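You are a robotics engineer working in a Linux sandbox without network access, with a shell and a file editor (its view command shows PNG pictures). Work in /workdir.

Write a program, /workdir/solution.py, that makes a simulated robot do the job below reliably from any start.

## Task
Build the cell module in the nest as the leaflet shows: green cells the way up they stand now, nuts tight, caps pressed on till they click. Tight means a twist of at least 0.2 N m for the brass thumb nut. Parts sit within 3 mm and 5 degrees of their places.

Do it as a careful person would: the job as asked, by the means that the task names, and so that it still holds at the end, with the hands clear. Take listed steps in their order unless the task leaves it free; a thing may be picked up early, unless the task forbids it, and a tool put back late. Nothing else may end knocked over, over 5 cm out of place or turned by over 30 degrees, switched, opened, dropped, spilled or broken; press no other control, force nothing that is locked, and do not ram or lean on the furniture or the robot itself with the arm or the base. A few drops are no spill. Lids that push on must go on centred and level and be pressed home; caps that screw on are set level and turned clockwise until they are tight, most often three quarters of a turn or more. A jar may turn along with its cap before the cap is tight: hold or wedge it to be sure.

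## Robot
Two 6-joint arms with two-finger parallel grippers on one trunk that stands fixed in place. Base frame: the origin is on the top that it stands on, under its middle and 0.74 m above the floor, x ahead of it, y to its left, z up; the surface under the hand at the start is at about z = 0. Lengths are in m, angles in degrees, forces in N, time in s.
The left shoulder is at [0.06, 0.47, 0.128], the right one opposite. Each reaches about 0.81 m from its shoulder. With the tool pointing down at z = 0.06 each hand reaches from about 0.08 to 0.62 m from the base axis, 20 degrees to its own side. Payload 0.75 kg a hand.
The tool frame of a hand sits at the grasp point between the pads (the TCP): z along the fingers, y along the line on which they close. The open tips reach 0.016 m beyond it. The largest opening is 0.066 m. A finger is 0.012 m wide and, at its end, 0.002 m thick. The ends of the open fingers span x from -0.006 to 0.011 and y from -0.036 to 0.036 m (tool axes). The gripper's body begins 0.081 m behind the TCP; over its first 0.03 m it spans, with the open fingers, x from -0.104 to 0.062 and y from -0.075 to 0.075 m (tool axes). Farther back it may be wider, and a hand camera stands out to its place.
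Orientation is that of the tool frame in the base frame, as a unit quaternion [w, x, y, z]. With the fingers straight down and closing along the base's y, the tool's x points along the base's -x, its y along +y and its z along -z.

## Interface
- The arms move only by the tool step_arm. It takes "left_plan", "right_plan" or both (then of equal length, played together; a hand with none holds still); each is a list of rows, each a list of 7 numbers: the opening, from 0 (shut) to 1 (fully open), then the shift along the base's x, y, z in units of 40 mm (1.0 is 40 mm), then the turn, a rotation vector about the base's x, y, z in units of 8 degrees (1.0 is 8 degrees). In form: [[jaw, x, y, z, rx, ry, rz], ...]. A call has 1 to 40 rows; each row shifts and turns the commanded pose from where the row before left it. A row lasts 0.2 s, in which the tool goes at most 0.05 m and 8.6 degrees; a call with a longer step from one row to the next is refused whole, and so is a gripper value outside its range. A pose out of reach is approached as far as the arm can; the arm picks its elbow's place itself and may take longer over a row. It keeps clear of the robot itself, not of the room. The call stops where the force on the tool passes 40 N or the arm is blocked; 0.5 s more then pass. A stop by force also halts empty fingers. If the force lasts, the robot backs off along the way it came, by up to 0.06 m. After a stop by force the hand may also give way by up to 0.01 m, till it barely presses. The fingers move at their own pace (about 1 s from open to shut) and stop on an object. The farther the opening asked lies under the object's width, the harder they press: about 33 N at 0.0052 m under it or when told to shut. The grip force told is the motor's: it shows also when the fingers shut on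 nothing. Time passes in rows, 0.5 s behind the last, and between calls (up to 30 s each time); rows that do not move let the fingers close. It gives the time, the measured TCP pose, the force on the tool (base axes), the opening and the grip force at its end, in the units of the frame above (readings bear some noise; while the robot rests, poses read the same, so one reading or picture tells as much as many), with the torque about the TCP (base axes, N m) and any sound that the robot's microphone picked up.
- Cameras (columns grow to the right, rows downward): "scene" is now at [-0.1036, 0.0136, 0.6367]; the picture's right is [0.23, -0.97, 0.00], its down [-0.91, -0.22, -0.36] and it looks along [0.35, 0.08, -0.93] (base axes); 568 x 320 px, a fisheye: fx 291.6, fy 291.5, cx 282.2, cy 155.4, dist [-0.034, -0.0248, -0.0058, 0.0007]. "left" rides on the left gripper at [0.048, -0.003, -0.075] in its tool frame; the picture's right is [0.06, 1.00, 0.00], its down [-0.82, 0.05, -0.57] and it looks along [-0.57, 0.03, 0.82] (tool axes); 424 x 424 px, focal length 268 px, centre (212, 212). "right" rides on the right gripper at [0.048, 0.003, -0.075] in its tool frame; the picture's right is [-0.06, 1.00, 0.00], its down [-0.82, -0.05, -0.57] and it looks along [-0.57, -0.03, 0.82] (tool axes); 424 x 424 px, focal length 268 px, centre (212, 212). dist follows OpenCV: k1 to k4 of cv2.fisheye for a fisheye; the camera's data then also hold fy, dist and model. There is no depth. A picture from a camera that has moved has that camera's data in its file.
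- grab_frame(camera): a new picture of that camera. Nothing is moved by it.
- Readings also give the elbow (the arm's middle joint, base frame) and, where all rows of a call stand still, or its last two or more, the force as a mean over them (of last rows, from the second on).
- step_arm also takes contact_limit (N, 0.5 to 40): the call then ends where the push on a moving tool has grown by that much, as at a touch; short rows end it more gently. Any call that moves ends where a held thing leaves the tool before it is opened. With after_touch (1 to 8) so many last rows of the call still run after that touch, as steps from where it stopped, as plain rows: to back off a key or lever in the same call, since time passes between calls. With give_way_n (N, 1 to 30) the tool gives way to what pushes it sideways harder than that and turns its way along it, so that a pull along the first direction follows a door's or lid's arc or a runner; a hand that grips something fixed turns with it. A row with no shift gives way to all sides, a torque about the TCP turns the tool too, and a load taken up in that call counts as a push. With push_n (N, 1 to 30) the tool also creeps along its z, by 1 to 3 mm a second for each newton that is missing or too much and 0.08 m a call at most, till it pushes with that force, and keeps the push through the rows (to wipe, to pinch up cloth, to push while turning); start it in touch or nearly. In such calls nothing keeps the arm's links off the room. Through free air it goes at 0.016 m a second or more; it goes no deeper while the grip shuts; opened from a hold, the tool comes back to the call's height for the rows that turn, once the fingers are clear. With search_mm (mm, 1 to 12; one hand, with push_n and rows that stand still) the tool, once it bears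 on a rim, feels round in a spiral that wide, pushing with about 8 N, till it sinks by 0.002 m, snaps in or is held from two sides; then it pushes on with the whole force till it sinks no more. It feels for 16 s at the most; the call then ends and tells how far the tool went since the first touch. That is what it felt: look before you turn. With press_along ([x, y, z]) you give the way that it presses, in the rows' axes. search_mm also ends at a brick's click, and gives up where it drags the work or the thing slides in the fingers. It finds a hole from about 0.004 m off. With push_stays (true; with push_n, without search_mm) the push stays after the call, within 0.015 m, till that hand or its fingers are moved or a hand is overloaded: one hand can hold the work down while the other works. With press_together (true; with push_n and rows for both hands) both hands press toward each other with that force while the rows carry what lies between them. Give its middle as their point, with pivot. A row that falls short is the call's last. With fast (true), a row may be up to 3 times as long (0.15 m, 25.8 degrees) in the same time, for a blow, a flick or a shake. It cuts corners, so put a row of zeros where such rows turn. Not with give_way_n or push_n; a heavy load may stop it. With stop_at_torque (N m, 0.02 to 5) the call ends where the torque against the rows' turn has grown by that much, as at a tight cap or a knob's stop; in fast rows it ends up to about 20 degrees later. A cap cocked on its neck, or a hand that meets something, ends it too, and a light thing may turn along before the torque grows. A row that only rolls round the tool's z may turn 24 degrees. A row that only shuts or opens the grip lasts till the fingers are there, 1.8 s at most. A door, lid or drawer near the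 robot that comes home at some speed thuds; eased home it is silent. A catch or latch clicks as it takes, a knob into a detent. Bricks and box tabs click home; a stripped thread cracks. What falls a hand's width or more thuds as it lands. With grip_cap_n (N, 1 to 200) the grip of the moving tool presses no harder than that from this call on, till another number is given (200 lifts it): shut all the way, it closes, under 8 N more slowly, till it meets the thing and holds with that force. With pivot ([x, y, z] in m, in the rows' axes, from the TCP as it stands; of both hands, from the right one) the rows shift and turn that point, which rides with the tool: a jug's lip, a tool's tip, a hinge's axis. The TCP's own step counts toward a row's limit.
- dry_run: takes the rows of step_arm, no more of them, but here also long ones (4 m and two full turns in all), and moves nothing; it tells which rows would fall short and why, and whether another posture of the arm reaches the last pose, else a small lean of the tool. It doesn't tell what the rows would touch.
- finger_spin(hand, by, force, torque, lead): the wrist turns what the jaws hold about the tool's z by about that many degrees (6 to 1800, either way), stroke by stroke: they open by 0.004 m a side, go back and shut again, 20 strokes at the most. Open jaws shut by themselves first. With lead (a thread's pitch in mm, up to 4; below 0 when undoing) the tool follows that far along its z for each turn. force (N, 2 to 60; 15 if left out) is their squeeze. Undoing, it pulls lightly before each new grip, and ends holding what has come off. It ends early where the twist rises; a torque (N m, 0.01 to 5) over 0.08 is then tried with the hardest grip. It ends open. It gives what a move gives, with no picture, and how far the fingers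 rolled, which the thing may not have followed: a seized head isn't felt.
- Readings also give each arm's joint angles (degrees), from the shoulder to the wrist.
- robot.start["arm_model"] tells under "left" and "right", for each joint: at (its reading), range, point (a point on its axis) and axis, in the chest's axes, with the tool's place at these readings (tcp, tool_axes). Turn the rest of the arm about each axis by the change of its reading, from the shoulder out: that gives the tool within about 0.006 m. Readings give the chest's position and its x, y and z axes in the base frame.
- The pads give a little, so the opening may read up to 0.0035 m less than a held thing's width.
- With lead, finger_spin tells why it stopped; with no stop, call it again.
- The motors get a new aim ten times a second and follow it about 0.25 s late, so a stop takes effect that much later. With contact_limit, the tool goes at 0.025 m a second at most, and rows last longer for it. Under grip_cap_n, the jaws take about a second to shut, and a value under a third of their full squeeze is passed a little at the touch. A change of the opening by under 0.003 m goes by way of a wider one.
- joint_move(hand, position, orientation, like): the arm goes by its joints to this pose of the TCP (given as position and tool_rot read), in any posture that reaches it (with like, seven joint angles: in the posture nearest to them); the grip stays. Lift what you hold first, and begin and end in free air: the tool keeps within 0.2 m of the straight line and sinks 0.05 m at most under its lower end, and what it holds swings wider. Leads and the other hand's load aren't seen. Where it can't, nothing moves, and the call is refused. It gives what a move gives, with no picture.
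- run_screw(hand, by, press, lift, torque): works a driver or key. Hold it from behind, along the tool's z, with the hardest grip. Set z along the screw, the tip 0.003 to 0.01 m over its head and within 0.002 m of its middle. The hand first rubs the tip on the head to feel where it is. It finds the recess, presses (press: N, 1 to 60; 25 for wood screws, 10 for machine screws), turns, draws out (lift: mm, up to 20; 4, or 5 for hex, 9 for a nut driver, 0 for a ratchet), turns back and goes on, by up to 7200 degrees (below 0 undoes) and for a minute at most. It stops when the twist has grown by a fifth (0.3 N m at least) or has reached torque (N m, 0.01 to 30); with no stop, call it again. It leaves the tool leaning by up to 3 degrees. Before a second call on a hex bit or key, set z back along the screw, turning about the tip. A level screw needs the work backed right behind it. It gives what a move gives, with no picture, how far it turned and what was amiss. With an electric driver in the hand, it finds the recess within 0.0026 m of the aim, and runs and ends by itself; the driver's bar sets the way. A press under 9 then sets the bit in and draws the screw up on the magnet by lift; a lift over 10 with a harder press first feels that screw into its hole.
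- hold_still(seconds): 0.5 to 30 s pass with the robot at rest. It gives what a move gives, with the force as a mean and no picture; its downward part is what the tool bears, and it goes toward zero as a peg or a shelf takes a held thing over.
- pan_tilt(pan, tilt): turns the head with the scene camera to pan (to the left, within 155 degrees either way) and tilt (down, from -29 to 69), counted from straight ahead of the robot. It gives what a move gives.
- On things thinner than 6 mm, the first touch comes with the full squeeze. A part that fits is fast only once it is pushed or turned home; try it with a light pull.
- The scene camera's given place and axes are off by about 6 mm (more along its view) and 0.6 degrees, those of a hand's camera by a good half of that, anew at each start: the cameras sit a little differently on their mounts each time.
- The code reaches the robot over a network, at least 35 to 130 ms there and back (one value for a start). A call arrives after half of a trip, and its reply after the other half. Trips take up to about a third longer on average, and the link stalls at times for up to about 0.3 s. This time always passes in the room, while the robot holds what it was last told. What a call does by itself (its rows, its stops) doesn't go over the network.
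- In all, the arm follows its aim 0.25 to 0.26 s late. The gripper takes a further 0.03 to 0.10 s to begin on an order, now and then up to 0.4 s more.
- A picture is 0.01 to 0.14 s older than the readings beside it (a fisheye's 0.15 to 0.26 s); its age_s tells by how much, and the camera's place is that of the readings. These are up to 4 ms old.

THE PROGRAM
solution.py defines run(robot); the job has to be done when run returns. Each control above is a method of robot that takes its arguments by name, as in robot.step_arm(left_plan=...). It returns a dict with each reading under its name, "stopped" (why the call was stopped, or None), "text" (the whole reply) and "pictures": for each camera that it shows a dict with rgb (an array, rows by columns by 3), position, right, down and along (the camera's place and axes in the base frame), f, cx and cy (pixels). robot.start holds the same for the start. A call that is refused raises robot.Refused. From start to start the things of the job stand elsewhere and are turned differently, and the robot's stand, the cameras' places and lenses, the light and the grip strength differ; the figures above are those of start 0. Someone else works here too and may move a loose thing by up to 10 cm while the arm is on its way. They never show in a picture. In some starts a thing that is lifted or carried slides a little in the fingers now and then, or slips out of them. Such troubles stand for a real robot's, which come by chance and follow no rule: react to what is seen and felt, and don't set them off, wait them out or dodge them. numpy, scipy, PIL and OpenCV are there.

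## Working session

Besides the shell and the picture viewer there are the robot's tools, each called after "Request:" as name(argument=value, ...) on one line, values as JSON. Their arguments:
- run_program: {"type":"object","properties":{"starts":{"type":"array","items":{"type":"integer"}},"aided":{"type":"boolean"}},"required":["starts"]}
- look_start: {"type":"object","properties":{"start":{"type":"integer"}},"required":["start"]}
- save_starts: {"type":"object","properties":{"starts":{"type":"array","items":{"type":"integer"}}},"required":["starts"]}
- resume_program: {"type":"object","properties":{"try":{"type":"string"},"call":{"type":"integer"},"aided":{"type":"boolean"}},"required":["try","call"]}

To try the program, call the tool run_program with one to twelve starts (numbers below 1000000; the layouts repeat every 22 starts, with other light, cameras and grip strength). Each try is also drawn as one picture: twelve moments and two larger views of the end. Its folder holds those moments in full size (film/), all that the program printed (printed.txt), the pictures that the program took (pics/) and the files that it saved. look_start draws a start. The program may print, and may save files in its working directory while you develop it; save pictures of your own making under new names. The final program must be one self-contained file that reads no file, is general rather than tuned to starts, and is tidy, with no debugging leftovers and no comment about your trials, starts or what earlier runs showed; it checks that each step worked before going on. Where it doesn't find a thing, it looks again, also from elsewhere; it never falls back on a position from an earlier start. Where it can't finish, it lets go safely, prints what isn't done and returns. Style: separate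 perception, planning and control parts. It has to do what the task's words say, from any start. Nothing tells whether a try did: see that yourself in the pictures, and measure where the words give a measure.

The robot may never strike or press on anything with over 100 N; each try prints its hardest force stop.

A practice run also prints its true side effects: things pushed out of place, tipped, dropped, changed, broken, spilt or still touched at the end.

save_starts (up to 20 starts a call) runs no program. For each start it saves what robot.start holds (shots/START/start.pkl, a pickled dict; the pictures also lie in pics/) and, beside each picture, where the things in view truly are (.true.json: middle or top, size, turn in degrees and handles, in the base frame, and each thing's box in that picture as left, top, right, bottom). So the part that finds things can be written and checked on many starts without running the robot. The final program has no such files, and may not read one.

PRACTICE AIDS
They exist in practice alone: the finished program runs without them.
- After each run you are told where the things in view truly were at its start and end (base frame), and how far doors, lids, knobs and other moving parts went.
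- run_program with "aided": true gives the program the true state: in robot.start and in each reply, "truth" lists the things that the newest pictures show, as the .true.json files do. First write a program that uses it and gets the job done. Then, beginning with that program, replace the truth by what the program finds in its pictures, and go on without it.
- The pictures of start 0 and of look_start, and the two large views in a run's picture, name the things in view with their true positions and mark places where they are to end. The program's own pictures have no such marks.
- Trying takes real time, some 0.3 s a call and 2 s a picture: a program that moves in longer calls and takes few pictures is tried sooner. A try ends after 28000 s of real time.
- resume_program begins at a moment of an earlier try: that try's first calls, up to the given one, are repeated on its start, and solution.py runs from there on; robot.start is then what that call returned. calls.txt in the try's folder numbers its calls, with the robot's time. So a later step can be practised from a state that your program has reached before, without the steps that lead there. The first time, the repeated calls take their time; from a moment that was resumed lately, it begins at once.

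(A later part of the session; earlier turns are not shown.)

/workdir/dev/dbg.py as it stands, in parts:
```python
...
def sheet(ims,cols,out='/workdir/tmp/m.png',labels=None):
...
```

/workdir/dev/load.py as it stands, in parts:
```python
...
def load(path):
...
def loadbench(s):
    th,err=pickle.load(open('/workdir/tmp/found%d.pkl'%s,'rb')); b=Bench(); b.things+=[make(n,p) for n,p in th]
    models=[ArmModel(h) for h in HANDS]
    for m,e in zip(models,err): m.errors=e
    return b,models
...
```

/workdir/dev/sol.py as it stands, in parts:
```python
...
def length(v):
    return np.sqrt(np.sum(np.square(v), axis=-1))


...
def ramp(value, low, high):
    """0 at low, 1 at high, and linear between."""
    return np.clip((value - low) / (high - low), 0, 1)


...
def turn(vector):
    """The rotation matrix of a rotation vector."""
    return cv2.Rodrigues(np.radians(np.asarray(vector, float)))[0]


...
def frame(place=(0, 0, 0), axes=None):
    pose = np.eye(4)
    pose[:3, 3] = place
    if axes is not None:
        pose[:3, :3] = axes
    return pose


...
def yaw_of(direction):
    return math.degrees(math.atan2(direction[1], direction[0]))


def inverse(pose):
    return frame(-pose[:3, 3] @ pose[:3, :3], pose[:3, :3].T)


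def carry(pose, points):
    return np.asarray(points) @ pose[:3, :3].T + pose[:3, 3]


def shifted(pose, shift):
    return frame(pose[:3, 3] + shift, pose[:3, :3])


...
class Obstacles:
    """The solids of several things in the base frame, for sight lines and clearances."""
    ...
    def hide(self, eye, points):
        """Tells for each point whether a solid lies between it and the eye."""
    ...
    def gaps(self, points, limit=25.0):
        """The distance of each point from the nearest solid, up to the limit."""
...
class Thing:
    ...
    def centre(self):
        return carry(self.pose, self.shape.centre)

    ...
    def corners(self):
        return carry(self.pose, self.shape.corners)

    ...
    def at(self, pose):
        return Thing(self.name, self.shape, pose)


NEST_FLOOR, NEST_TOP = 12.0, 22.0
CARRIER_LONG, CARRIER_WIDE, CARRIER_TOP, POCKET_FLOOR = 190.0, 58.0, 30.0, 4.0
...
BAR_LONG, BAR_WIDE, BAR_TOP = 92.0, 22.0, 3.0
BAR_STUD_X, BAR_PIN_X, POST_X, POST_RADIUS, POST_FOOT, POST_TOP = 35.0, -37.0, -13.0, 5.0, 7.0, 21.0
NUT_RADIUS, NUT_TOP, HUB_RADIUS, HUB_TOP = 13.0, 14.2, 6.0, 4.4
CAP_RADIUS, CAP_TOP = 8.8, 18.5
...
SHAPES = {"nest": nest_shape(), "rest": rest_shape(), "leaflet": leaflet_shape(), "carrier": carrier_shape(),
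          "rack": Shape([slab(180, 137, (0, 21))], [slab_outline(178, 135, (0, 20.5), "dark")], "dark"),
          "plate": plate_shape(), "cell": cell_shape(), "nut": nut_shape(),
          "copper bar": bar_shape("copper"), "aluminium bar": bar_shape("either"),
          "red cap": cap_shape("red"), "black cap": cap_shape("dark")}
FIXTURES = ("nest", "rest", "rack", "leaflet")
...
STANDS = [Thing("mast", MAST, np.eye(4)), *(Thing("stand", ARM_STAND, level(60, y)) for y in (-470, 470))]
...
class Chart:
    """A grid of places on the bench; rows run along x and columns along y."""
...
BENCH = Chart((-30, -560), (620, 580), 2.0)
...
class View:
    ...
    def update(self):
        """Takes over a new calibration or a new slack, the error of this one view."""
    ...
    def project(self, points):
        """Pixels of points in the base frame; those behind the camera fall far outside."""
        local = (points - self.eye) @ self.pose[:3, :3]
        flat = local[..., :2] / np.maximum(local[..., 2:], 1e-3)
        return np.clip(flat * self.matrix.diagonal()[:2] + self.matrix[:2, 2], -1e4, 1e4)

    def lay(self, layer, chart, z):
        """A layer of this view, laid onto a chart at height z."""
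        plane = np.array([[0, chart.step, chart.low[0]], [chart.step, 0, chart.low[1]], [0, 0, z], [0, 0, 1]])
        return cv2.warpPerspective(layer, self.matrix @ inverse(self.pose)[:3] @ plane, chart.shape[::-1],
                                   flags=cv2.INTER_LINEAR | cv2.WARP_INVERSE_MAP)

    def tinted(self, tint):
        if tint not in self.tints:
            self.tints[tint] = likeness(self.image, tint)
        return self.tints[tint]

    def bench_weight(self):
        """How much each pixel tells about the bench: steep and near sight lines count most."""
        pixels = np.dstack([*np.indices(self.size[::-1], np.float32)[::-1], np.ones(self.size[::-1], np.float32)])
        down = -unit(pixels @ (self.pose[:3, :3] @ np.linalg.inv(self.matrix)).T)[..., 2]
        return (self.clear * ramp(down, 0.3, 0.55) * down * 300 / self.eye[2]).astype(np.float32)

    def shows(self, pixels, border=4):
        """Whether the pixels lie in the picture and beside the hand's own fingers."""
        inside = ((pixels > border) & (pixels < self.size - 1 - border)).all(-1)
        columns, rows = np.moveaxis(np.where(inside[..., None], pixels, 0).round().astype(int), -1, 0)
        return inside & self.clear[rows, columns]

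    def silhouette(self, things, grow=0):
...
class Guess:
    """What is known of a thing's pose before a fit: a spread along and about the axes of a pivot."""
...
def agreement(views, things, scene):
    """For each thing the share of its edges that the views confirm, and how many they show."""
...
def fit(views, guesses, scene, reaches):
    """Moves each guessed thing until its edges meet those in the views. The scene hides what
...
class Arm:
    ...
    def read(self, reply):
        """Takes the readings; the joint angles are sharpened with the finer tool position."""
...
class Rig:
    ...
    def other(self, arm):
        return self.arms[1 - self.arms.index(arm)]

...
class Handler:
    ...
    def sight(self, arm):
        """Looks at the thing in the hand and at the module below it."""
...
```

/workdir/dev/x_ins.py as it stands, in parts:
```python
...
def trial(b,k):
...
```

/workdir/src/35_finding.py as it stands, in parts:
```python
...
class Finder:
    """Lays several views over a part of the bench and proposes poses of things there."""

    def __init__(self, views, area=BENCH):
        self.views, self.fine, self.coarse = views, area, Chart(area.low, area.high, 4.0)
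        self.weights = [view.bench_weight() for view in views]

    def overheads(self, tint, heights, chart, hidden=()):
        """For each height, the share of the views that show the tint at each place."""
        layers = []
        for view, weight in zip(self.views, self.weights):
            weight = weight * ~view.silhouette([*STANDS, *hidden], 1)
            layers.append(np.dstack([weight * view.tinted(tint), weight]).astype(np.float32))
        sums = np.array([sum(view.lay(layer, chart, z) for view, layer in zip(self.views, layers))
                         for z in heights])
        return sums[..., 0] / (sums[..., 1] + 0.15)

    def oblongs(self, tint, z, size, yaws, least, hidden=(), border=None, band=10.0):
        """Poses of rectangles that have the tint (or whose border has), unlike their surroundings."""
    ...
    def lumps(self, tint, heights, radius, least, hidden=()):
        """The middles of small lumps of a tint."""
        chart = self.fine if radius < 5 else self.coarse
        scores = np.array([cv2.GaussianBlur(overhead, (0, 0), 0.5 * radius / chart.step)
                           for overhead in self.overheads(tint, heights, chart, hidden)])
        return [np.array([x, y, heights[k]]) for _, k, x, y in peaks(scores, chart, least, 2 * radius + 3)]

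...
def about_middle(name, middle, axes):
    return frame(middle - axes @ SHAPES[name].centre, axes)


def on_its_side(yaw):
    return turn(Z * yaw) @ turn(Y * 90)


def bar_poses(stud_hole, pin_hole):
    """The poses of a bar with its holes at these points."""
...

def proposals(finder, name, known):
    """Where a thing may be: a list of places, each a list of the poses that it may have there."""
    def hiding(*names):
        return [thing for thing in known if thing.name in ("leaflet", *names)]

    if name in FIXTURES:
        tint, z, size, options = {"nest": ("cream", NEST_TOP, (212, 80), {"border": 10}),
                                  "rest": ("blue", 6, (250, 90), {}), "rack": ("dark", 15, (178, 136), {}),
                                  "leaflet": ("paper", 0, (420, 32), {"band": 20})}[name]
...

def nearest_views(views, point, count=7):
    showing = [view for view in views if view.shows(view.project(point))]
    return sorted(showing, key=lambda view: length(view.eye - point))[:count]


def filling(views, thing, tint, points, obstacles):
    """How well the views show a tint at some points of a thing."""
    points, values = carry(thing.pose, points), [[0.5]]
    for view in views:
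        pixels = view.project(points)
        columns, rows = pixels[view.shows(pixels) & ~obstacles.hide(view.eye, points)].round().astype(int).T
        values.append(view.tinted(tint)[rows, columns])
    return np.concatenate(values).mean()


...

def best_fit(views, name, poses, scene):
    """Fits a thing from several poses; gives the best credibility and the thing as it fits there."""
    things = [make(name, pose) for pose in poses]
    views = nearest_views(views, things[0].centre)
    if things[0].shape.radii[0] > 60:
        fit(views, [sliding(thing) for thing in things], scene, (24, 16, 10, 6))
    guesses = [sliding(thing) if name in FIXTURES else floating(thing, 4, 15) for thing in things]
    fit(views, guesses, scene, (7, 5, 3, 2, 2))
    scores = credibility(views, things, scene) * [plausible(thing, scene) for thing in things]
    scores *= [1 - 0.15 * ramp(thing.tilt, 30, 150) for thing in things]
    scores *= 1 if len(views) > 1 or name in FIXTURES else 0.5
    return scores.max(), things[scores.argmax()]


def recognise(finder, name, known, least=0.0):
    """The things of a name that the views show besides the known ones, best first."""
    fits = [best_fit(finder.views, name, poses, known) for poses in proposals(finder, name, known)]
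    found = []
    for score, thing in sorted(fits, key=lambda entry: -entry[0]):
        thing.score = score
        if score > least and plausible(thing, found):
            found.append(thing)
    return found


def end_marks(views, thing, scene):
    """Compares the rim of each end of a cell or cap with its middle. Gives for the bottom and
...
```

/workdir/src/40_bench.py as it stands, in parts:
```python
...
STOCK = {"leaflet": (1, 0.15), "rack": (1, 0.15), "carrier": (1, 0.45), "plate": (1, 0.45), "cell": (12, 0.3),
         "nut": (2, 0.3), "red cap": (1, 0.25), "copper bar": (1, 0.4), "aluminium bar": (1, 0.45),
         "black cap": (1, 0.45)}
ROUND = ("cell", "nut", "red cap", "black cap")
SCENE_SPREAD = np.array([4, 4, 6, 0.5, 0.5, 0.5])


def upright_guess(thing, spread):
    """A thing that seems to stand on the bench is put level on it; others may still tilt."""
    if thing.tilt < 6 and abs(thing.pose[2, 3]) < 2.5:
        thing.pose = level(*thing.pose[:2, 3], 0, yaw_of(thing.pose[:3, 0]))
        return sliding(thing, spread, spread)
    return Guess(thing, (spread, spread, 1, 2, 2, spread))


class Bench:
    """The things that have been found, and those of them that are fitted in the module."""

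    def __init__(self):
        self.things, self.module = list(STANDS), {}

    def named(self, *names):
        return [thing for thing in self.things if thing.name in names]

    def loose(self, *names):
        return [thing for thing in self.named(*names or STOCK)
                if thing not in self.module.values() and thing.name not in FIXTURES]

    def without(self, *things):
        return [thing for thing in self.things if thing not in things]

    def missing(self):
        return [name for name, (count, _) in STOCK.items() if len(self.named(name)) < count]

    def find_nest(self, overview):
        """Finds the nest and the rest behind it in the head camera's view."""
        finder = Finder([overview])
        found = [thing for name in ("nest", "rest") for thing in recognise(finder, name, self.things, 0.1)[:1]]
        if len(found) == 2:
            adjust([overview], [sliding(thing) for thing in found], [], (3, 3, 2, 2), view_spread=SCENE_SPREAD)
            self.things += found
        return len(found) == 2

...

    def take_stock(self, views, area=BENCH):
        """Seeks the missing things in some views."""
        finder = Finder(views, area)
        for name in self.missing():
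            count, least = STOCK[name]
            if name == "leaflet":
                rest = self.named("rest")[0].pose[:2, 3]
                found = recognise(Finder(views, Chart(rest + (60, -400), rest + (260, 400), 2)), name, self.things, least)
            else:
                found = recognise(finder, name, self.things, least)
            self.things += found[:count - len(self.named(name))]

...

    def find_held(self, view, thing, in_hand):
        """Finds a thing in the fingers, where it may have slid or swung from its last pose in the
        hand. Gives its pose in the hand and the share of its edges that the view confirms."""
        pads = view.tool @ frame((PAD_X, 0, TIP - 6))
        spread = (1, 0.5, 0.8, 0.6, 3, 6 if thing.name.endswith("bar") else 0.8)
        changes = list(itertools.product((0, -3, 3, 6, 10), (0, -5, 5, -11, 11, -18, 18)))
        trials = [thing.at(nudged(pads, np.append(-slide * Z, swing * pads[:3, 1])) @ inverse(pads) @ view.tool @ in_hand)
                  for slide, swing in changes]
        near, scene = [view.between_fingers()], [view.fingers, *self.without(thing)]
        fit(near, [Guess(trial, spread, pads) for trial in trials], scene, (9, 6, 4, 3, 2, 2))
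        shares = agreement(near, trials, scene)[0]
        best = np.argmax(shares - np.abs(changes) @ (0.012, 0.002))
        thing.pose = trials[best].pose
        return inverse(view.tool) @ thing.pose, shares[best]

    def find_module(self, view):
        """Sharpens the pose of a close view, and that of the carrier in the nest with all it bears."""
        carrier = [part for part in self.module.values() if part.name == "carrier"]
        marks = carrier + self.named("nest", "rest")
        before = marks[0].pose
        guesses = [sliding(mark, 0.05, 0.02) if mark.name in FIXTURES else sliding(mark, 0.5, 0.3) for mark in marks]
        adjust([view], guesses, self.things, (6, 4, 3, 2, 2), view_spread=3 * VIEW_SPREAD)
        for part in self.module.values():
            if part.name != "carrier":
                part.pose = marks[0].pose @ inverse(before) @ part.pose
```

View /workdir/start0/pics/000_scene.png

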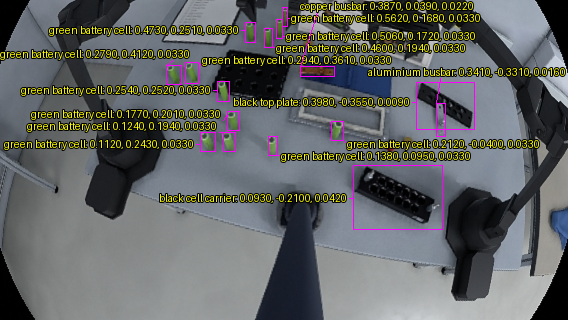

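```bash
cd /workdir/runs && grep -h -B3 -A4 SETBACK 017_start*/log.txt | cut -c1-210; echo; cut -c1-200 020_start8/log.txt | tail -50; cat 021_start8/printed.txt | tail -20
```

```text
[219] PLAN cell left cost 0.07 final [302.6 356.1  -0. ] [  0.  -0. -30.] lean 0 0 grip [ 2.5  0.  63. ] [  0. 180.   0.] open 32 32
[221]   confirm cell True 0.60 [ 0.76  0.23  0.   -0.    0.    0.  ]
[228]   >> step_arm stopped in row 8 (left hand): the held thing left the tool; the commanded p
[228] SETBACK the cell slipped out of the fingers
[239]   found cell 0.83 [308.8 387.2   9.7] [-80.6  61.   80.8]
[239]   missing []
[239] PLAN cell left cost 0.07 final [491.2 173.6  -0. ] [ -0.   0. -45.] lean 0 0 grip [ 2.5  0.  63. ] [  0. 180.   0.] open 32 32
[241]   confirm cell True 0.61 [-0.09  0.68  0.   -0.   -0.    0.  ]
--
[136] CHECKPOINT 3 cpu 59
[136] PLAN cell left cost 0.00 final [212.2 -27.2   0. ] [ -0.   0. -75.] lean 0 0 grip [ 2.5  0.  63. ] [  0. 180.   0.] open 32 32
[138]   confirm cell True 0.60 [ 0.16  1.63 -0.   -0.   -0.    0.  ]
[144] SETBACK the cell slipped out of the fingers
[145]   >> step_arm stopped in row 2 (left hand): the held thing left the tool; the commanded p
[155]   found cell 0.65 [210.9 -26.1   0.2] [ 0.6  0.1 -0. ]
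[155]   missing []
[155] PLAN cell left cost 0.00 final [232.3 255.3   0. ] [ -0.   0. -45.] lean 0 0 grip [ 2.5  0.  63. ] [  0. 180.   0.] open 32 32
--
[218] PLAN cell left cost 0.28 final [497.1 261.    0. ] [ -0.   0. -15.] lean 15 15 grip [ 0.6  0.  63.4] [  0. 165.   0.] open 32 32
[221]   confirm cell True 0.68 [-1.11  0.44 -0.    0.   -0.   -0.  ]
[228]   >> step_arm stopped in row 8 (left hand): the held thing left the tool; the commanded p
[228] SETBACK the cell slipped out of the fingers
[239]   found cell 0.77 [423.3 147.1   9.1] [-38.5  84.6  38.2]
[239]   missing []
[239] PLAN cell left cost 0.28 final [492.   52.3   0. ] [ -0.   0. -30.] lean 15 15 grip [ 0.6  0.  63.4] [  0. 165.   0.] open 32 32
[241]   confirm cell True 0.67 [-0.28  0.69 -0.    0.   -0.   -0.  ]

[451]     bring [ 1.16  1.44 27.17  0.03 -0.05  0.18] [5.2 9.8 2. ]
[452]   sight 0.75 moved [-0.22  0.04  0.44 -0.01  0.63 -0.  ] slack [-0.25  1.43  1.68] off [ 1.23  1.35 26.2  -0.58  0.2   0.22]
[453]     bring [ 0.29  0.97 19.45 -0.35  0.06  0.22] [ 8.  12.2  0.2]
[454]     bring [ 0.32  0.94 18.6  -0.13 -0.06  0.03] [ 7.4 13.1 -0.4]
[455]     bring [ 0.35  0.95 18.62  0.06 -0.16 -0.01] [ 8.2 13.8  0.4]
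[455] inhand [0.7 0.2 6.8] [-0.1  2.2 -0. ]
[456]     bring [0.31 1.97 9.29 0.56 0.14 0.3 ] [0.1 2.4 6.6]
[457]   sight 0.81 moved [ 0.07 -0.06 -0.12 -0.03 -1.37  0.01] slack [-0.32  1.19  1.46] off [ 0.28  1.75  9.19  1.8  -0.47  0.22]
[458]   >> finger_spin ('', ['fingers rolled: 363.0', 'strokes: 6'])
[458] spin [   1.36    2.03   10.31    2.31    3.4  -148.36] 65.9 [-1.1 -1.9 -0.4] [ 60.07  17.78  88.1   -0.71  74.03 147.13] 760.5 None
[460]   >> finger_spin ('', ['fingers rolled: 361.0', 'strokes: 4'])
[460] spin [   1.63    0.36   -3.      0.88    2.75 -169.95] 65.69999999999999 [1.7 2.3 2.5] [ 59.85  19.09  88.73  -0.45  73.31 168.39] 834.0 None
[462]   >> finger_spin ('', ['fingers rolled: 0.0', 'strokes: 0', 'stopped: the grip shut on nothing'])
[462] spin [  -5.31   -0.73   -5.86   -1.2     2.01 -125.17] 45.0 [-4.9 -5.3  3.3] [ 60.12  19.49  88.68   0.38  74.48 123.6 ] 873.9 the grip shut on nothing
[467] CHECKPOINT 18 cpu 7
[467] PLAN black cap right cost 0.07 final [ 364.3 -198.    -0. ] [-0. -0. 45.] lean 8 7 grip [ 1.2  0.  21.2] [  0.  172.5   0. ] open 32 32
[469]   confirm black cap True 0.59 [-0.61 -0.45  0.    0.   -0.   -0.  ]
[477]   sight 0.50 moved [-1.77  0.18  2.82 -0.05 -6.64  0.  ] slack [-0.69 -0.73  1.12] off [-0.6   0.75 54.45  6.04 -1.35  0.15]
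[478]     bring [ 1.52 -1.15 26.4  -0.19 -0.23 -0.23] [ -9.  -19.3  -5.2]
[479]   sight 0.45 moved [-0.12  0.12  0.    0.03 -0.1  -0.01] slack [-0.23 -0.01  1.13] off [ 1.67  0.08 26.54  0.11 -0.11 -0.32]
[480]     bring [ 0.36  0.19 18.89 -0.14  0.2   0.  ] [ 9.9 24.4  4.2]
[480] inhand [ 1.3  0.3 22.2] [  -0.  -179.3    0. ]
[481]     bring [-0.58  1.6   2.56  0.39 -0.12  0.32] [ 8.1 17.5  6.5]
[482]   sight 0.55 moved [ 0.14 -0.23 -0.23 -0.07  0.83  0.02] slack [-0.14  0.01  1.16] off [-0.15  1.36  2.83 -0.41  0.06  0.42]
[483] push 8 [ 0.21  1.94  2.33  0.42 -0.35  0.41] [ 5.7 13.6 11.4]
[484]   sight 0.50 moved [ 0.06 -0.03 -0.08 -0.03  0.24  0.  ] slack [-0.22  0.    1.12] off [ 0.07  1.83  2.33  0.18 -0.21  0.39]
[485]   >> step_arm ('', ['heard: snap'])
[485] push 15 [ 0.31  2.72  2.1   1.28 -0.68  0.38] [ 3.4  7.7 18.4]
[486]   sight 0.52 moved [-0.09 -0.04 -0.08 -0.06 -0.34  0.01] slack [-0.28  0.01  1.03] off [ 0.35  2.82  2.12  1.64 -0.73  0.37]
[487] push 25 [ 1.05  4.89 -2.    2.68 -1.16  0.52] [ 0.3  2.3 25.8]
[488]   sight 0.42 moved [ 1.05  0.14 -2.54 -0.02  4.04 -0.01] slack [-0.19  0.01  0.96] off [ 0.64  3.73  0.38 -1.22 -0.1   0.52]
[493] CHECKPOINT 19 cpu 10
[493] PLAN red cap right cost 0.00 final [117.8  30.4   0. ] [ 0.  0. 75.] lean 0 0 grip [ 2.5  0.  21. ] [  0. 180.   0.] open 32 32
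[495]   confirm red cap True 0.70 [ 0.52  0.24 -0.    0.   -0.    0.  ]
[503]   sight 0.67 moved [ 0.22  0.23  0.23  0.07 -2.51  0.01] slack [-0.57  0.18  0.96] off [-0.47 -0.72 55.91  1.61 -1.06 -0.06]
[504]     bring [-0.11  0.07 27.5   0.01  0.09  0.06] [0.2 1.6 4.3]
[505]   sight 0.65 moved [-0.11  0.06 -0.24  0.03 -0.86  0.01] slack [-0.25  0.21  0.95] off [ 0.01  0.33 27.71  0.78 -0.24  0.05]
[506]     bring [ 0.76 -0.83 21.55 -0.16 -0.17  0.11] [ -6.6 -12.8  -3.5]
[507]     bring [ 0.03  0.79 18.19  0.01  0.12 -0.28] [1.6 3.6 4.4]
[507] inhand [ 2.7  0.3 19.4] [ -0.  176.4   0.2]
[508]   >> step_arm ('', ['heard: snap'])
[508]     bring [ 0.73  1.09  3.03  0.42 -0.25  0.11] [ 3.4  7.1 15.1]
[509]   sight 0.73 moved [-0.06 -0.02 -0.06 -0.   -0.72 -0.  ] slack [ 0.02 -0.13  0.88] off [ 1.03  0.8   3.    1.05 -0.53  0.01]
[510] push 8 [ 1.    0.84  2.91  1.1  -0.55  0.02] [ 2.5  5.4 13.9]
[511]   sight 0.68 moved [-0.06 -0.03 -0.03  0.02 -0.35  0.  ] slack [ 0.08 -0.1   1.02] off [ 1.15  0.91  3.07  1.4  -0.75 -0.01]
[512] push 15 [ 1.4   1.35  3.11  1.79 -0.97 -0.01] [ 2.3  3.3 18.2]
[513]   sight 0.64 moved [ 0.02  0.03 -0.04 -0.05 -0.05 -0.01] slack [-0.   -0.13  0.95] off [ 1.29  1.31  3.08  1.86 -0.96 -0.  ]
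[514] push 25 [ 2.29  3.35 -1.82  2.97 -1.48  0.19] [-0.3 -0.2 23.2]
[515]   sight 0.71 moved [ -0.34   0.11   3.21  -0.08 -11.49  -0.03] slack [ 0.08 -0.31  1.09] off [ 2.44  3.52 -4.87 12.99 -7.15  0.22]
[520] CHECKPOINT 19 cpu 15
```

```bash
cd /workdir/runs && cut -c1-180 021_start8/log.txt | sed -n '1,22p;50,82p'; tail -5 021_start8/calls.txt | cut -c1-300
```

```text
[424]   found nut 0.81 [ 196.3 -219.     0.7] [-1.1 -0.9 -0. ]
[424]   missing []
[435]   found nut 0.77 [369.1 120.2   4.3] [-32.6  22.3  62.8]
[435]   missing []
[435] CHECKPOINT 16 cpu 2
[435] PLAN nut left cost 1.46 final [369.1 120.2   4.3] [-29.9 -29.  -88.2] lean 37 0 grip [ 0.  0. 20.] [  0. 180.   0.] open 40 40
[437]   confirm nut True 0.54 [ 0.09 -0.98  0.29 -0.15 -0.08  0.27]
[445]   sight 0.54 moved [-0.66 -0.13 -0.5   0.07 -4.53  0.03] slack [ 0.17 -0.56  1.38] off [-0.35 -0.33 56.16 -3.82 -2.03 -0.04]
[446]     bring [ 0.67 -0.32 27.66 -0.04 -0.19  0.24] [-4.8  8.9 -2.4]
[447]   sight 0.56 moved [-0.05  0.04 -0.31  0.05 -1.12  0.  ] slack [-0.2  -0.43  0.96] off [ 0.16 -0.37 27.55 -1.04 -0.68 -0.  ]
[448]     bring [-0.99  0.18 20.33 -0.01  0.08  0.01] [-7.4 11.9 -3.4]
[449]     bring [ 0.31 -0.95 18.07 -0.15 -0.01 -0.15] [ 0.1 -1.7  4.1]
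[450]     bring [ 0.64 -0.82 17.63 -0.12 -0.07 -0.16] [ 0.6 -1.9  3.8]
[450] inhand [-1.9 -0.1 18.6] [ -0.  174.3   0.2]
[451]     bring [ 0.54 -0.68  7.2  -0.56 -0.38  0.05] [ 2.9 -3.7 15. ]
[452]   sight 0.56 moved [-0.11  0.05 -0.6   0.04 -2.7   0.  ] slack [-0.18 -0.25  1.13] off [ 0.79 -0.63  7.97 -2.92 -1.73  0.08]
[454]   nut dropped 0.56 [ 0.12  0.51  9.74 -0.24 -0.17 -0.  ] tool [ 0.59 -0.05 20.73] in hand [-0.32 -0.18 11.01] slack [-0.57 -0.31  1.01]
[456]   nut back 0.49 [ 1.15 -0.26  7.92  0.09  0.12 -0.  ] tool [ 1.64  1.08 18.53] in hand [ 2.22  0.39 10.46] slack [-0.19  0.09 -0.  ]
[457]    adj [ 0.63 -0.63 -1.46 -0.03 -0.08  0.04]
[458]    adj [ 0.18  0.24 -1.36 -0.09 -0.09  0.08]
[459]   shut 25.2 [ 5.1 -9.7  0. ] [0.08, -0.07, -0.06]
[460]   turned 157 25.1 [ 2.3 -3.7  0.3] [-0.41, 0.03, 0.08] [-0.7   1.69 -1.57]
[496]   turned 157 25.1 [-4.2  8.2  0.1] [-0.4, -0.01, 0.14] [ 0.6   0.06 -0.75]
[497]   turned 314 25.1 [-5.4  7.4  0.2] [-0.39, -0.21, 0.06] [ 1.09 -0.39 -1.24]
[499]   nut end 0.64 [ 0.48 -0.08  2.97 -0.33  0.28 -0.  ] tool [ 1.   -0.16 23.03] in hand [-0.45  0.33 20.06] slack [-0.29 -0.39  0.31]
[501]   nut back 0.66 [ 0.74 -0.17  4.13 -0.13 -0.03 -0.  ] tool [ 1.28 -0.45 24.44] in hand [-0.28  0.48 20.31] slack [-0.03 -0.45  1.78]
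[502]   shut 25.8 [-0.3  2.   0.9] [0.1, 0.04, 0.01]
[503]   turned 156 25.8 [-6.2  9.1 -0.6] [-0.25, -0.18, 0.06] [-0.44  0.14 -0.2 ]
[504]   turned 313 25.8 [-3.1  4.7  0.1] [-0.33, -0.03, 0.06] [ 0.28 -0.17 -0.57]
[506]   nut end 0.61 [ 0.37  0.02  2.02 -0.31  0.18 -0.  ] tool [ 1.05 -0.27 22.01] in hand [-0.71  0.27 19.99] slack [-0.31 -0.3   0.41]
[508]   nut back 0.66 [ 0.67 -0.32  3.63 -0.02 -0.08  0.  ] tool [ 0.96 -0.91 24.01] in hand [-0.55  0.15 20.39] slack [-0.04 -0.52  2.21]
[509]   shut 25.1 [ 1.7 -4.1  2.9] [0.32, 0.09, -0.07]
[510]   turned 156 25.1 [-5.5  8.7 -0.4] [-0.32, -0.16, 0.07] [-0.18  0.44  0.06]
[511]   turned 313 25.1 [-3.3  5.6  1. ] [-0.2, -0.22, 0.13] [ 0.83 -0.47 -0.16]
[513]   nut end 0.58 [ 0.49 -0.16  1.27 -0.24  0.16 -0.  ] tool [ 1.4  -0.46 21.65] in hand [-0.91  0.37 20.37] slack [-0.35 -0.31  0.35]
[515]   nut back 0.68 [ 0.99 -0.29  2.42 -0.   -0.16 -0.  ] tool [ 1.7  -0.17 23.07] in hand [ 0.14  0.74 20.65] slack [-0.11 -0.4   1.43]
[516]   shut 25.9 [-3.1  4.5  0. ] [-0.22, -0.02, 0.03]
[517]   >> step_arm stopped in row 7 (left hand): the torque grew by the amount asked; the comm
[517]   turned 42 25.5 [ 1.8 -2.1  0.1] [0.13, 0.05, -0.16] [-0.21 -0.1   0.58]
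[519]   nut end 0.74 [ 0.44 -0.93  2.12  0.21  0.4   0.  ] tool [ 0.52 -0.61 22.01] in hand [ 0.34 -0.24 19.89] slack [-0.16 -0.54  0.64]
[522]   nut back 0.67 [ 0.77 -0.51  2.67 -0.   -0.07 -0.  ] tool [ 0.84 -0.68 23.13] in hand [-0.05 -0.02 20.46] slack [-0.07 -0.41  1.66]
[523]   shut 25.9 [ 0.5 -0.7  0.4] [0.01, -0.02, -0.02]
[524]   >> step_arm stopped in row 3 (left hand): the torque grew by the amount asked; the comm
[524]   turned 16 25.3 [ 1.9 -2.2  0.1] [0.22, 0.13, -0.17] [-0.19 -0.61  0.53]
[526]   nut end 0.65 [ 0.32 -0.37  3.83  0.41  0.17 -0.  ] tool [ 0.41 -0.64 22.37] in hand [-0.23  0.04 18.54] slack [-0.52 -0.04  0.88]
[530] CHECKPOINT 17 cpu 8
[530] PLAN nut right cost 0.01 final [ 196.3 -219.     0.7] [ -1.6   0.4 105. ] lean 1 0 grip [ 0.  0. 20.] [  0. 180.   0.] open 40 40
[533]   confirm nut True 0.66 [-0.66  0.35 -0.69  1.13  0.91 -0.01]
[541]   sight 0.68 moved [ 1.36  0.26 -2.65 -0.07  0.01 -0.02] slack [-0.49  1.27  1.51] off [-3.3  -2.65 62.32 -0.13  0.64  0.19]
[542]     bring [ 1.3  -0.95 27.    0.   -0.12 -0.11] [0.5 1.  4.4]
[543]   sight 0.63 moved [-0.05  0.03  0.03 -0.08 -0.38 -0.  ] slack [-0.25  0.27  1.11] off [ 1.54 -1.5  26.65  0.47 -0.22 -0.05]
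[544]     bring [ 1.21 -2.11 19.86 -0.31  0.22 -0.29] [-4.2 -7.2 -1.7]
[545]     bring [-0.2   0.61 19.41  0.05  0.04 -0.15] [1.1 2.4 4. ]
[545] inhand [ 2.1  0.3 17.7] [  0.  179.6  -0.2]
[546]     bring [-0.2  -0.    9.86  0.49 -0.45  0.3 ] [-1.1 -1.5 13.5]
620 978.3 s grab_frame
621 979.8 s step_arm
622 980.6 s joint_move
623 981.7 s step_arm
624 981.8 s grab_frame
```

```bash
cd /workdir && cp -r src bak/src_02 && cat > dev/q1.py <<'EOF'
from load import *
ims=[]
for s in map(int,sys.argv[1:]):
    rig,views,truth=load(s); b,models=loadbench(s)
    for a,m in zip(rig.arms,models): a.model.errors=m.errors
    for v in views: v.update()
    ch=Chart((-30,-560),(660,580),1.8); acc=0
    for v in views[1:]:
        w=v.bench_weight()**4*~v.silhouette(STANDS,1)
        acc=acc+v.lay(np.dstack([v.image*w[...,None],w]).astype(np.float32),ch,5)
    im=(np.clip(acc[...,2::-1]/(acc[...,3:]+1e-6)*0.62,0,1)**.8*255).astype(np.uint8).copy()
    for t in b.things[3:]:
        for so in t.shape.solids[:1]:
            p=((carry(t.pose,so.corners)[:,:2]-ch.low)/ch.step)[:,::-1]
            cv2.polylines(im,[cv2.convexHull(p.round().astype(np.int32))],True,(255,0,255),1)
    ims.append(im[::-1,::-1].copy())
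sheet(ims,3,labels=sys.argv[1:])
EOF
cd dev && python q1.py 4 6 9 11 14 15 17 13 19
```

```text
(no output)
```

View /workdir/tmp/m.png

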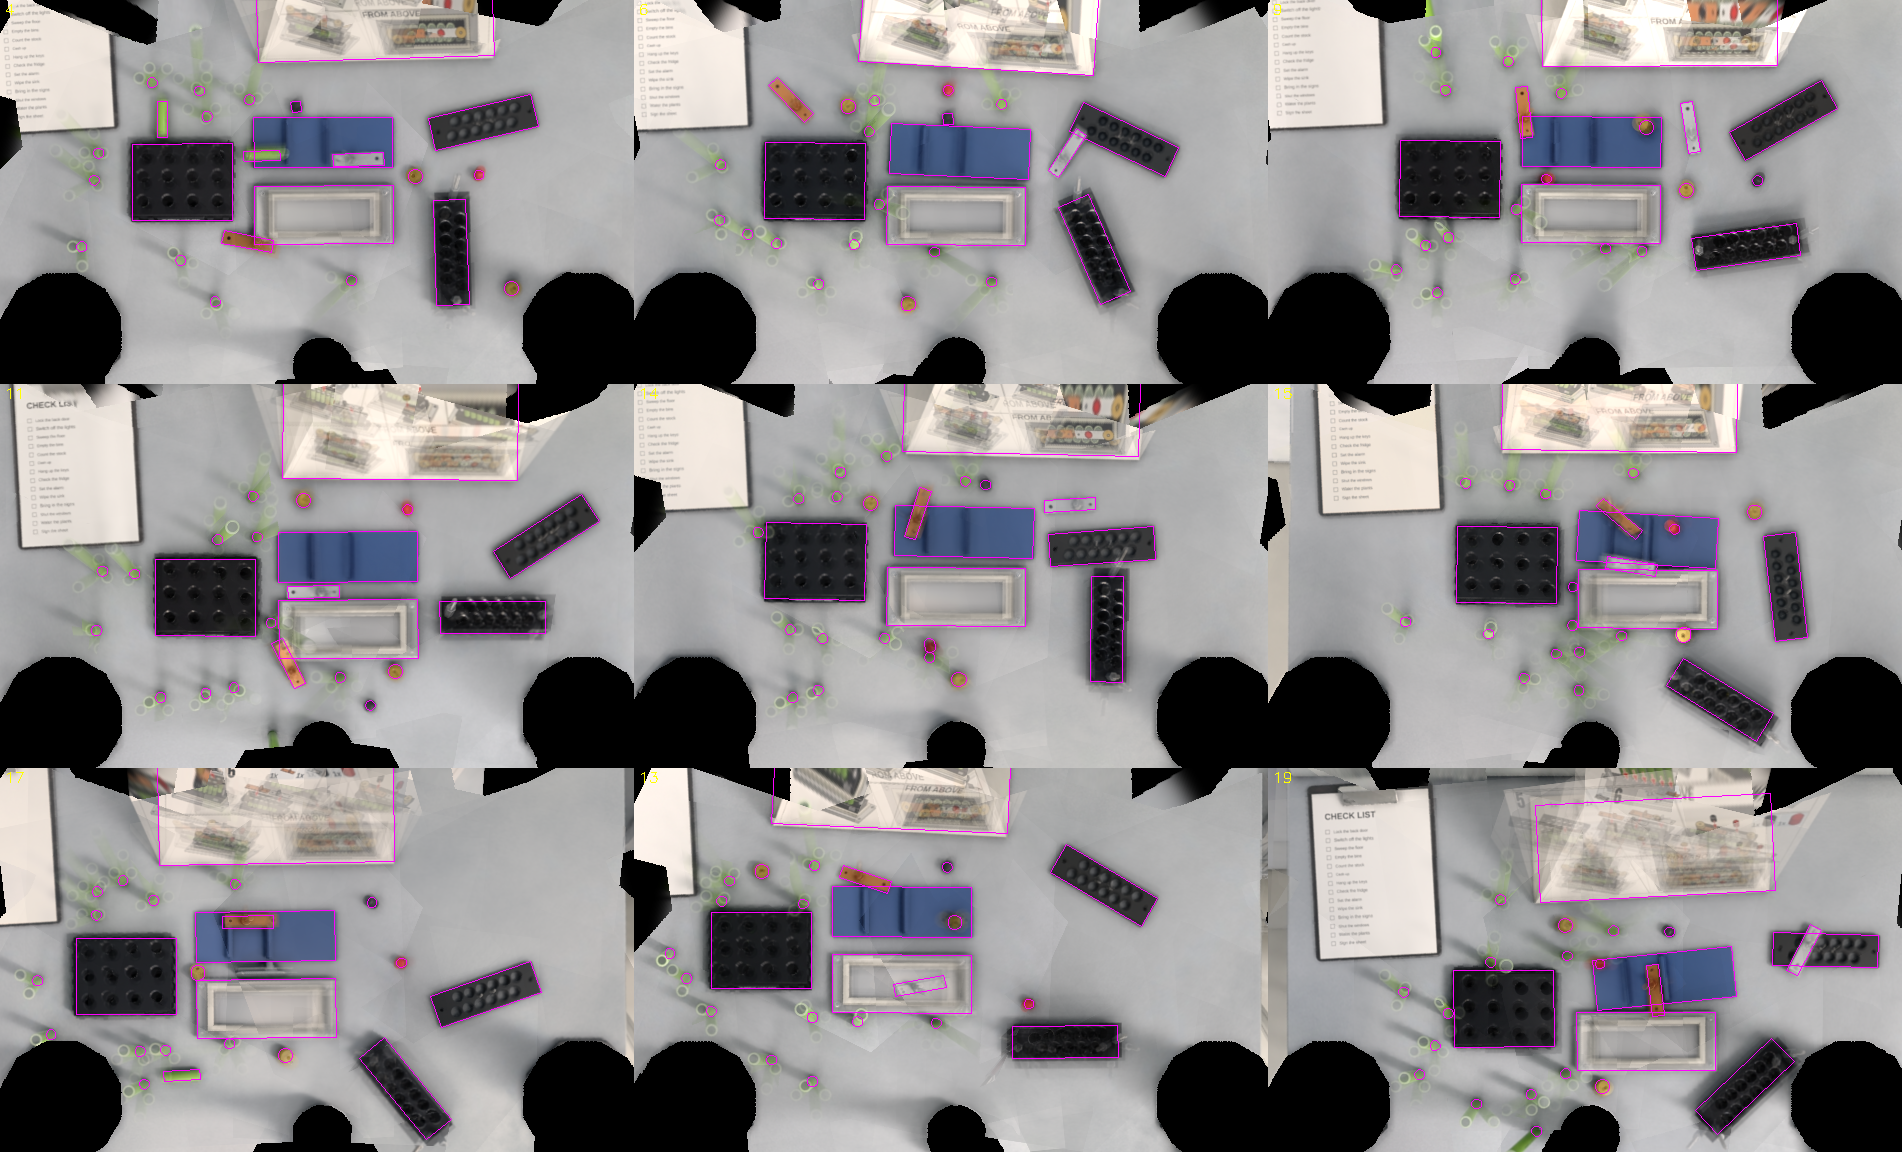

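```bash
cd /workdir && python - <<'EOF'
import re
p='src/35_finding.py'; s=open(p).read()
s=s.replace('''    """Lays several views over a part of the bench and proposes poses of things there."""

    def __init__(self, views, area=BENCH):
        self.views, self.fine, self.coarse = views, area, Chart(area.low, area.high, 4.0)
''','''    """Lays several views over a part of the bench and proposes poses of things there.
    Its heights count from a floor, which may be the top of something."""

    def __init__(self, views, area=BENCH, floor=0.0):
        self.views, self.floor = views, floor
        self.fine, self.coarse = area, Chart(area.low, area.high, 4.0)
''')
s=s.replace("view.lay(layer, chart, z) for view, layer in zip(self.views, layers))\n                         for z in heights])","view.lay(layer, chart, self.floor + z) for view, layer in zip(self.views, layers))\n                         for z in heights])")
old=s[s.index('def proposals('):s.index('def nearest_views(')]
new='''def tilted_poses(name, middle, tilts):
    """Poses of a round thing about a middle, for pairs of a tilt and a step in its direction."""
    return [about_middle(name, middle, turn(Z * yaw) @ turn(Y * tilt)) for tilt, step in tilts for yaw in range(0, 360, step)]


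def cell_proposals(finder, known):
    hidden = [thing for thing in known if thing.name in ("leaflet", "cell")]
    places = [[frame(foot)] for foot in finder.columns("green", (15, 33, 43, 53), 0.25, hidden)]
    for z in (9, 24):
        for pose in finder.oblongs("green", z, (62, 16), np.arange(0, 180, 15.0), 0.4, hidden, band=5):
            places.append([about_middle("cell", pose[:3, 3] + Z * z, on_its_side(yaw_of(pose[:3, 0]) + end))
                           for end in (0, 180)])
    if len(hidden) > 8:
        middles = finder.lumps("green", np.arange(10, 44, 6.0), 14, 0.2, hidden)
        places += [tilted_poses("cell", middle, ((0, 360), (25, 60), (55, 30), (90, 30))) for middle in middles[:4]]
    return places


def bar_proposals(finder, name, known):
    hidden = [thing for thing in known if thing.name in ("leaflet", "cell", "nut")]
    spots = finder.lumps("spot", np.arange(2, 40, 2.5), 1.5, 0.12, hidden)
    pairs = [(a, b) for number, a in enumerate(spots) for b in spots[:number]
             if abs(length(a - b) - (BAR_STUD_X - BAR_PIN_X)) < 4][:6]
    if name == "copper bar":
        for z in (5, 17):
            found = finder.oblongs("copper", z, (88, 18), np.arange(0, 180, 10.0), 0.3, hidden, band=6)
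            pairs += [carry(pose, [(36, 0, z), (-36, 0, z)]) for pose in found[:1]]
    return [bar_poses(a, b) + bar_poses(b, a) for a, b in pairs]


def proposals(finder, name, known):
    """Where a thing may be: a list of places, each a list of the poses that it may have there."""
    if name in FIXTURES:
        tint, z, size, options = {"nest": ("cream", NEST_TOP, (212, 80), {"border": 10}),
                                  "rest": ("blue", 6, (250, 90), {}), "rack": ("dark", 15, (178, 136), {}),
                                  "leaflet": ("paper", 0, (420, 32), {"band": 20})}[name]
        poses = finder.oblongs(tint, z, size, np.arange(-120, -59, 3.0), 0.12, **options)
        return [[pose @ frame(-16 * Y * (name == "leaflet"))] for pose in poses]
    if name == "cell":
        return cell_proposals(finder, known)
    if name.endswith("bar"):
        return bar_proposals(finder, name, known)
    shape = SHAPES[name]
    hidden = [thing for thing in known if thing.name == "leaflet" or thing.shape.tint == shape.tint]
    if name in ("carrier", "plate"):
        size = np.array([CARRIER_LONG, CARRIER_WIDE]) + 0.6 * shape.centre[2]
        return [[pose] for pose in finder.oblongs("dark", shape.centre[2], size, np.arange(0, 180, 4.0), 0.3, hidden)]
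    middles = finder.lumps(shape.tint, np.arange(7, 44, 4.0), NUT_RADIUS if name == "nut" else CAP_RADIUS, 0.4, hidden)
    return [tilted_poses(name, middle, ((0, 360), (35, 60), (90, 30), (145, 60), (180, 360))) for middle in middles[:8]]


'''
s=s.replace(old,new)
old=s[s.index('def filling('):s.index('def best_fit(')]
new='''def tint_shown(views, thing, tint, points, obstacles):
    """How much the views show a tint at those of some points of a thing that are in sight."""
    points, values = carry(thing.pose, points), []
    for view in views:
        pixels = view.project(points)
        columns, rows = pixels[view.shows(pixels) & ~obstacles.hide(view.eye, points)].round().astype(int).T
        values += view.tinted(tint)[rows, columns].tolist()
    return values


def body_shown(views, thing, obstacles):
    body = thing.shape.solids[0]
    inside = np.vstack([body.centre + share * (body.corners - body.centre) for share in (0.3, 0.7)])
    return tint_shown(views, thing, thing.shape.tint, inside, obstacles)


def credibility(views, things, scene):
    """How well the views bear out each of the things, from 0 to 1."""
    obstacles = Obstacles(scene)
    shares, seen = agreement(views, things, scene)
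    scores = shares * seen / (seen + 10)
    for number, thing in enumerate(things):
        scores[number] *= ramp(np.mean([0.5, *body_shown(views, thing, obstacles)]), 0, 0.7)
        if thing.name == "aluminium bar":
            holes = [tint_shown(views, thing, "spot", [(x, 0, BAR_TOP)], obstacles) for x in (BAR_STUD_X, BAR_PIN_X)]
            scores[number] *= ramp(min(np.mean([0.5, *hole]) for hole in holes), -0.2, 0.6)
    return scores


def plausible(thing, scene):
    """Whether a thing is neither sunk into the bench nor inside another. Cells fit into holes."""
    others = [other for other in scene if thing.name != "cell" or other.name not in ("rack", "carrier", "plate")]
    return (thing.corners[:, 2].min() > -5
            and Obstacles(others).gaps(carry(thing.pose, thing.shape.centres)).min() > -1.5)


def supported(thing, scene):
    return thing.corners[:, 2].min() < 25 or Obstacles(scene).gaps(thing.corners).min() < 6


'''
s=s.replace(old,new)
s=s.replace("[plausible(thing, scene) for thing in things]","[plausible(thing, scene) and supported(thing, scene) for thing in things]")
s=s.replace("    fits = [best_fit(finder.views, name, poses, known) for poses in proposals(finder, name, known)]\n","    fits = [best_fit(finder.views, name, [shifted(pose, Z * finder.floor) for pose in poses], known)\n            for poses in proposals(finder, name, known)]\n")
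s=s.replace("        thing.score = score\n","")
s=s.replace("least=0.0):","least):")
s=s.replace('''    views = nearest_views(views, things[0].centre)
''','''    views = nearest_views(views, things[0].centre)
    if not views:
        return 0.0, things[0]
''')
open(p,'w').write(s)

p='src/40_bench.py'; s=open(p).read()
s=s.replace('''SCENE_SPREAD = np.array([4, 4, 6, 0.5, 0.5, 0.5])
''','''SCENE_SPREAD = np.array([4, 4, 6, 0.5, 0.5, 0.5])

# The rim of a cap's open end is brighter than its middle by more than this (a logarithm).
OPEN_END_MARK = 0.36
''')
s=s.replace('''    """The things that have been found, and those of them that are fitted in the module."""

    def __init__(self):
        self.things, self.module = list(STANDS), {}
''','''    """The things that have been found. Some are fitted in the module, and of some cells and caps
    it is unsure which end is which. Lost things are kept for their last place."""

    def __init__(self):
        self.things, self.module, self.unsure, self.lost = list(STANDS), [], set(), []
        self.pale_end_up = True
''')
s=s.replace("if thing not in self.module.values() and","if thing not in self.module and")
s=s.replace('''    def find_nest(self''','''    def forget(self, thing):
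        self.things.remove(thing)
        self.lost.append(thing)

    def find_nest(self''')
old=s[s.index('    def take_stock('):s.index('    def find_held(')]
new='''    def take_stock(self, views, area=BENCH, floor=0.0):
        """Seeks the missing things in some views."""
        finder = Finder(views, area, floor)
        for name in self.missing():
            count, least = STOCK[name]
            if name == "leaflet":
                rest = self.named("rest")[0].pose[:2, 3]
                found = recognise(Finder(views, Chart(rest + (60, -400), rest + (260, 400), 2)), name, self.things, least)
            else:
                found = recognise(finder, name, self.things, least)
            for thing in found[:count - len(self.named(name))]:
                self.things.append(thing)
                if name == "cell" or name.endswith("cap"):
                    self.unsure.add(thing)

    def note_way_up(self, views):
        """Takes the cells that stand now to be the right way up, and notes the look of their tops."""
        standing = [cell for cell in self.named("cell") if cell.tilt < 15]
        marks = [end_marks(views, cell, self.without(cell)) for cell in standing]
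        self.pale_end_up = sum(mark[1] * weight[1] for mark, weight in marks) >= 0
        self.unsure -= set(standing)

    def tell_ends(self, thing, views):
        """Turns an unsure thing end for end if the views call for it. Tells whether it was turned."""
        marks, weights = end_marks(views, thing, self.without(thing))
        if thing.name == "cell":
            like_top = marks if self.pale_end_up else -marks
        else:
            like_top = OPEN_END_MARK - marks
        vote = weights * like_top @ (-1, 1)
        if abs(vote) > 0.08:
            self.unsure.discard(thing)
        if vote < -0.08:
            thing.pose = about_middle(thing.name, thing.centre, thing.pose[:3, :3] @ turn(Y * 180))
        return vote < -0.08

    def forget_vanished(self, views):
        """Forgets the loose things whose tint the views do not show where it should be."""
        for thing in self.loose():
            near = [view for view in views if length(view.eye - thing.centre) < 400]
            shown = body_shown(near, thing, Obstacles(self.without(thing)))
            if len(shown) >= 16 and np.mean(shown) < 0.08:
                self.forget(thing)

    def confirm(self, thing, views):
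        """Sharpens a thing's pose in some views, and tells whether it is still there."""
        others = self.without(thing)
        fit(views, [upright_guess(thing, 4)], others, (12, 8, 5, 3, 2, 2))
        return credibility(views, [thing], others)[0] > 0.7 * STOCK[thing.name][1]

    def find_over(self, thing, goal, highest, views, hiding=()):
        """Finds a thing in a goal pose or at most so high above it. Tells whether it is there."""
        trials = [thing.at(shifted(goal, Z * height)) for height in np.arange(1, highest, 3.5)]
        scene = [*self.without(thing), *hiding]
        fit(views, [Guess(trial, (1, 1, 4, 1.5, 1.5, 1), frame(trial.centre)) for trial in trials], scene, (8, 6, 4, 3, 2, 2))
        scores = credibility(views, trials, scene)
        thing.pose = trials[np.argmax(scores - 0.01 * np.arange(len(trials)))].pose
        return scores.max() > 0.5 * STOCK[thing.name][1]

'''
s=s.replace(old,new)
s=s.replace('''        carrier = [part for part in self.module.values() if part.name == "carrier"]
        marks = carrier + self.named("nest", "rest")
''','''        marks = self.module[:1] + self.named("nest", "rest")
''')
s=s.replace('''        for part in self.module.values():
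            if part.name != "carrier":
                part.pose = marks[0].pose @ inverse(before) @ part.pose
''','''        for part in self.module[1:]:
            part.pose = marks[0].pose @ inverse(before) @ part.pose
''')
open(p,'w').write(s)
EOF
```

```text
(no output)
```

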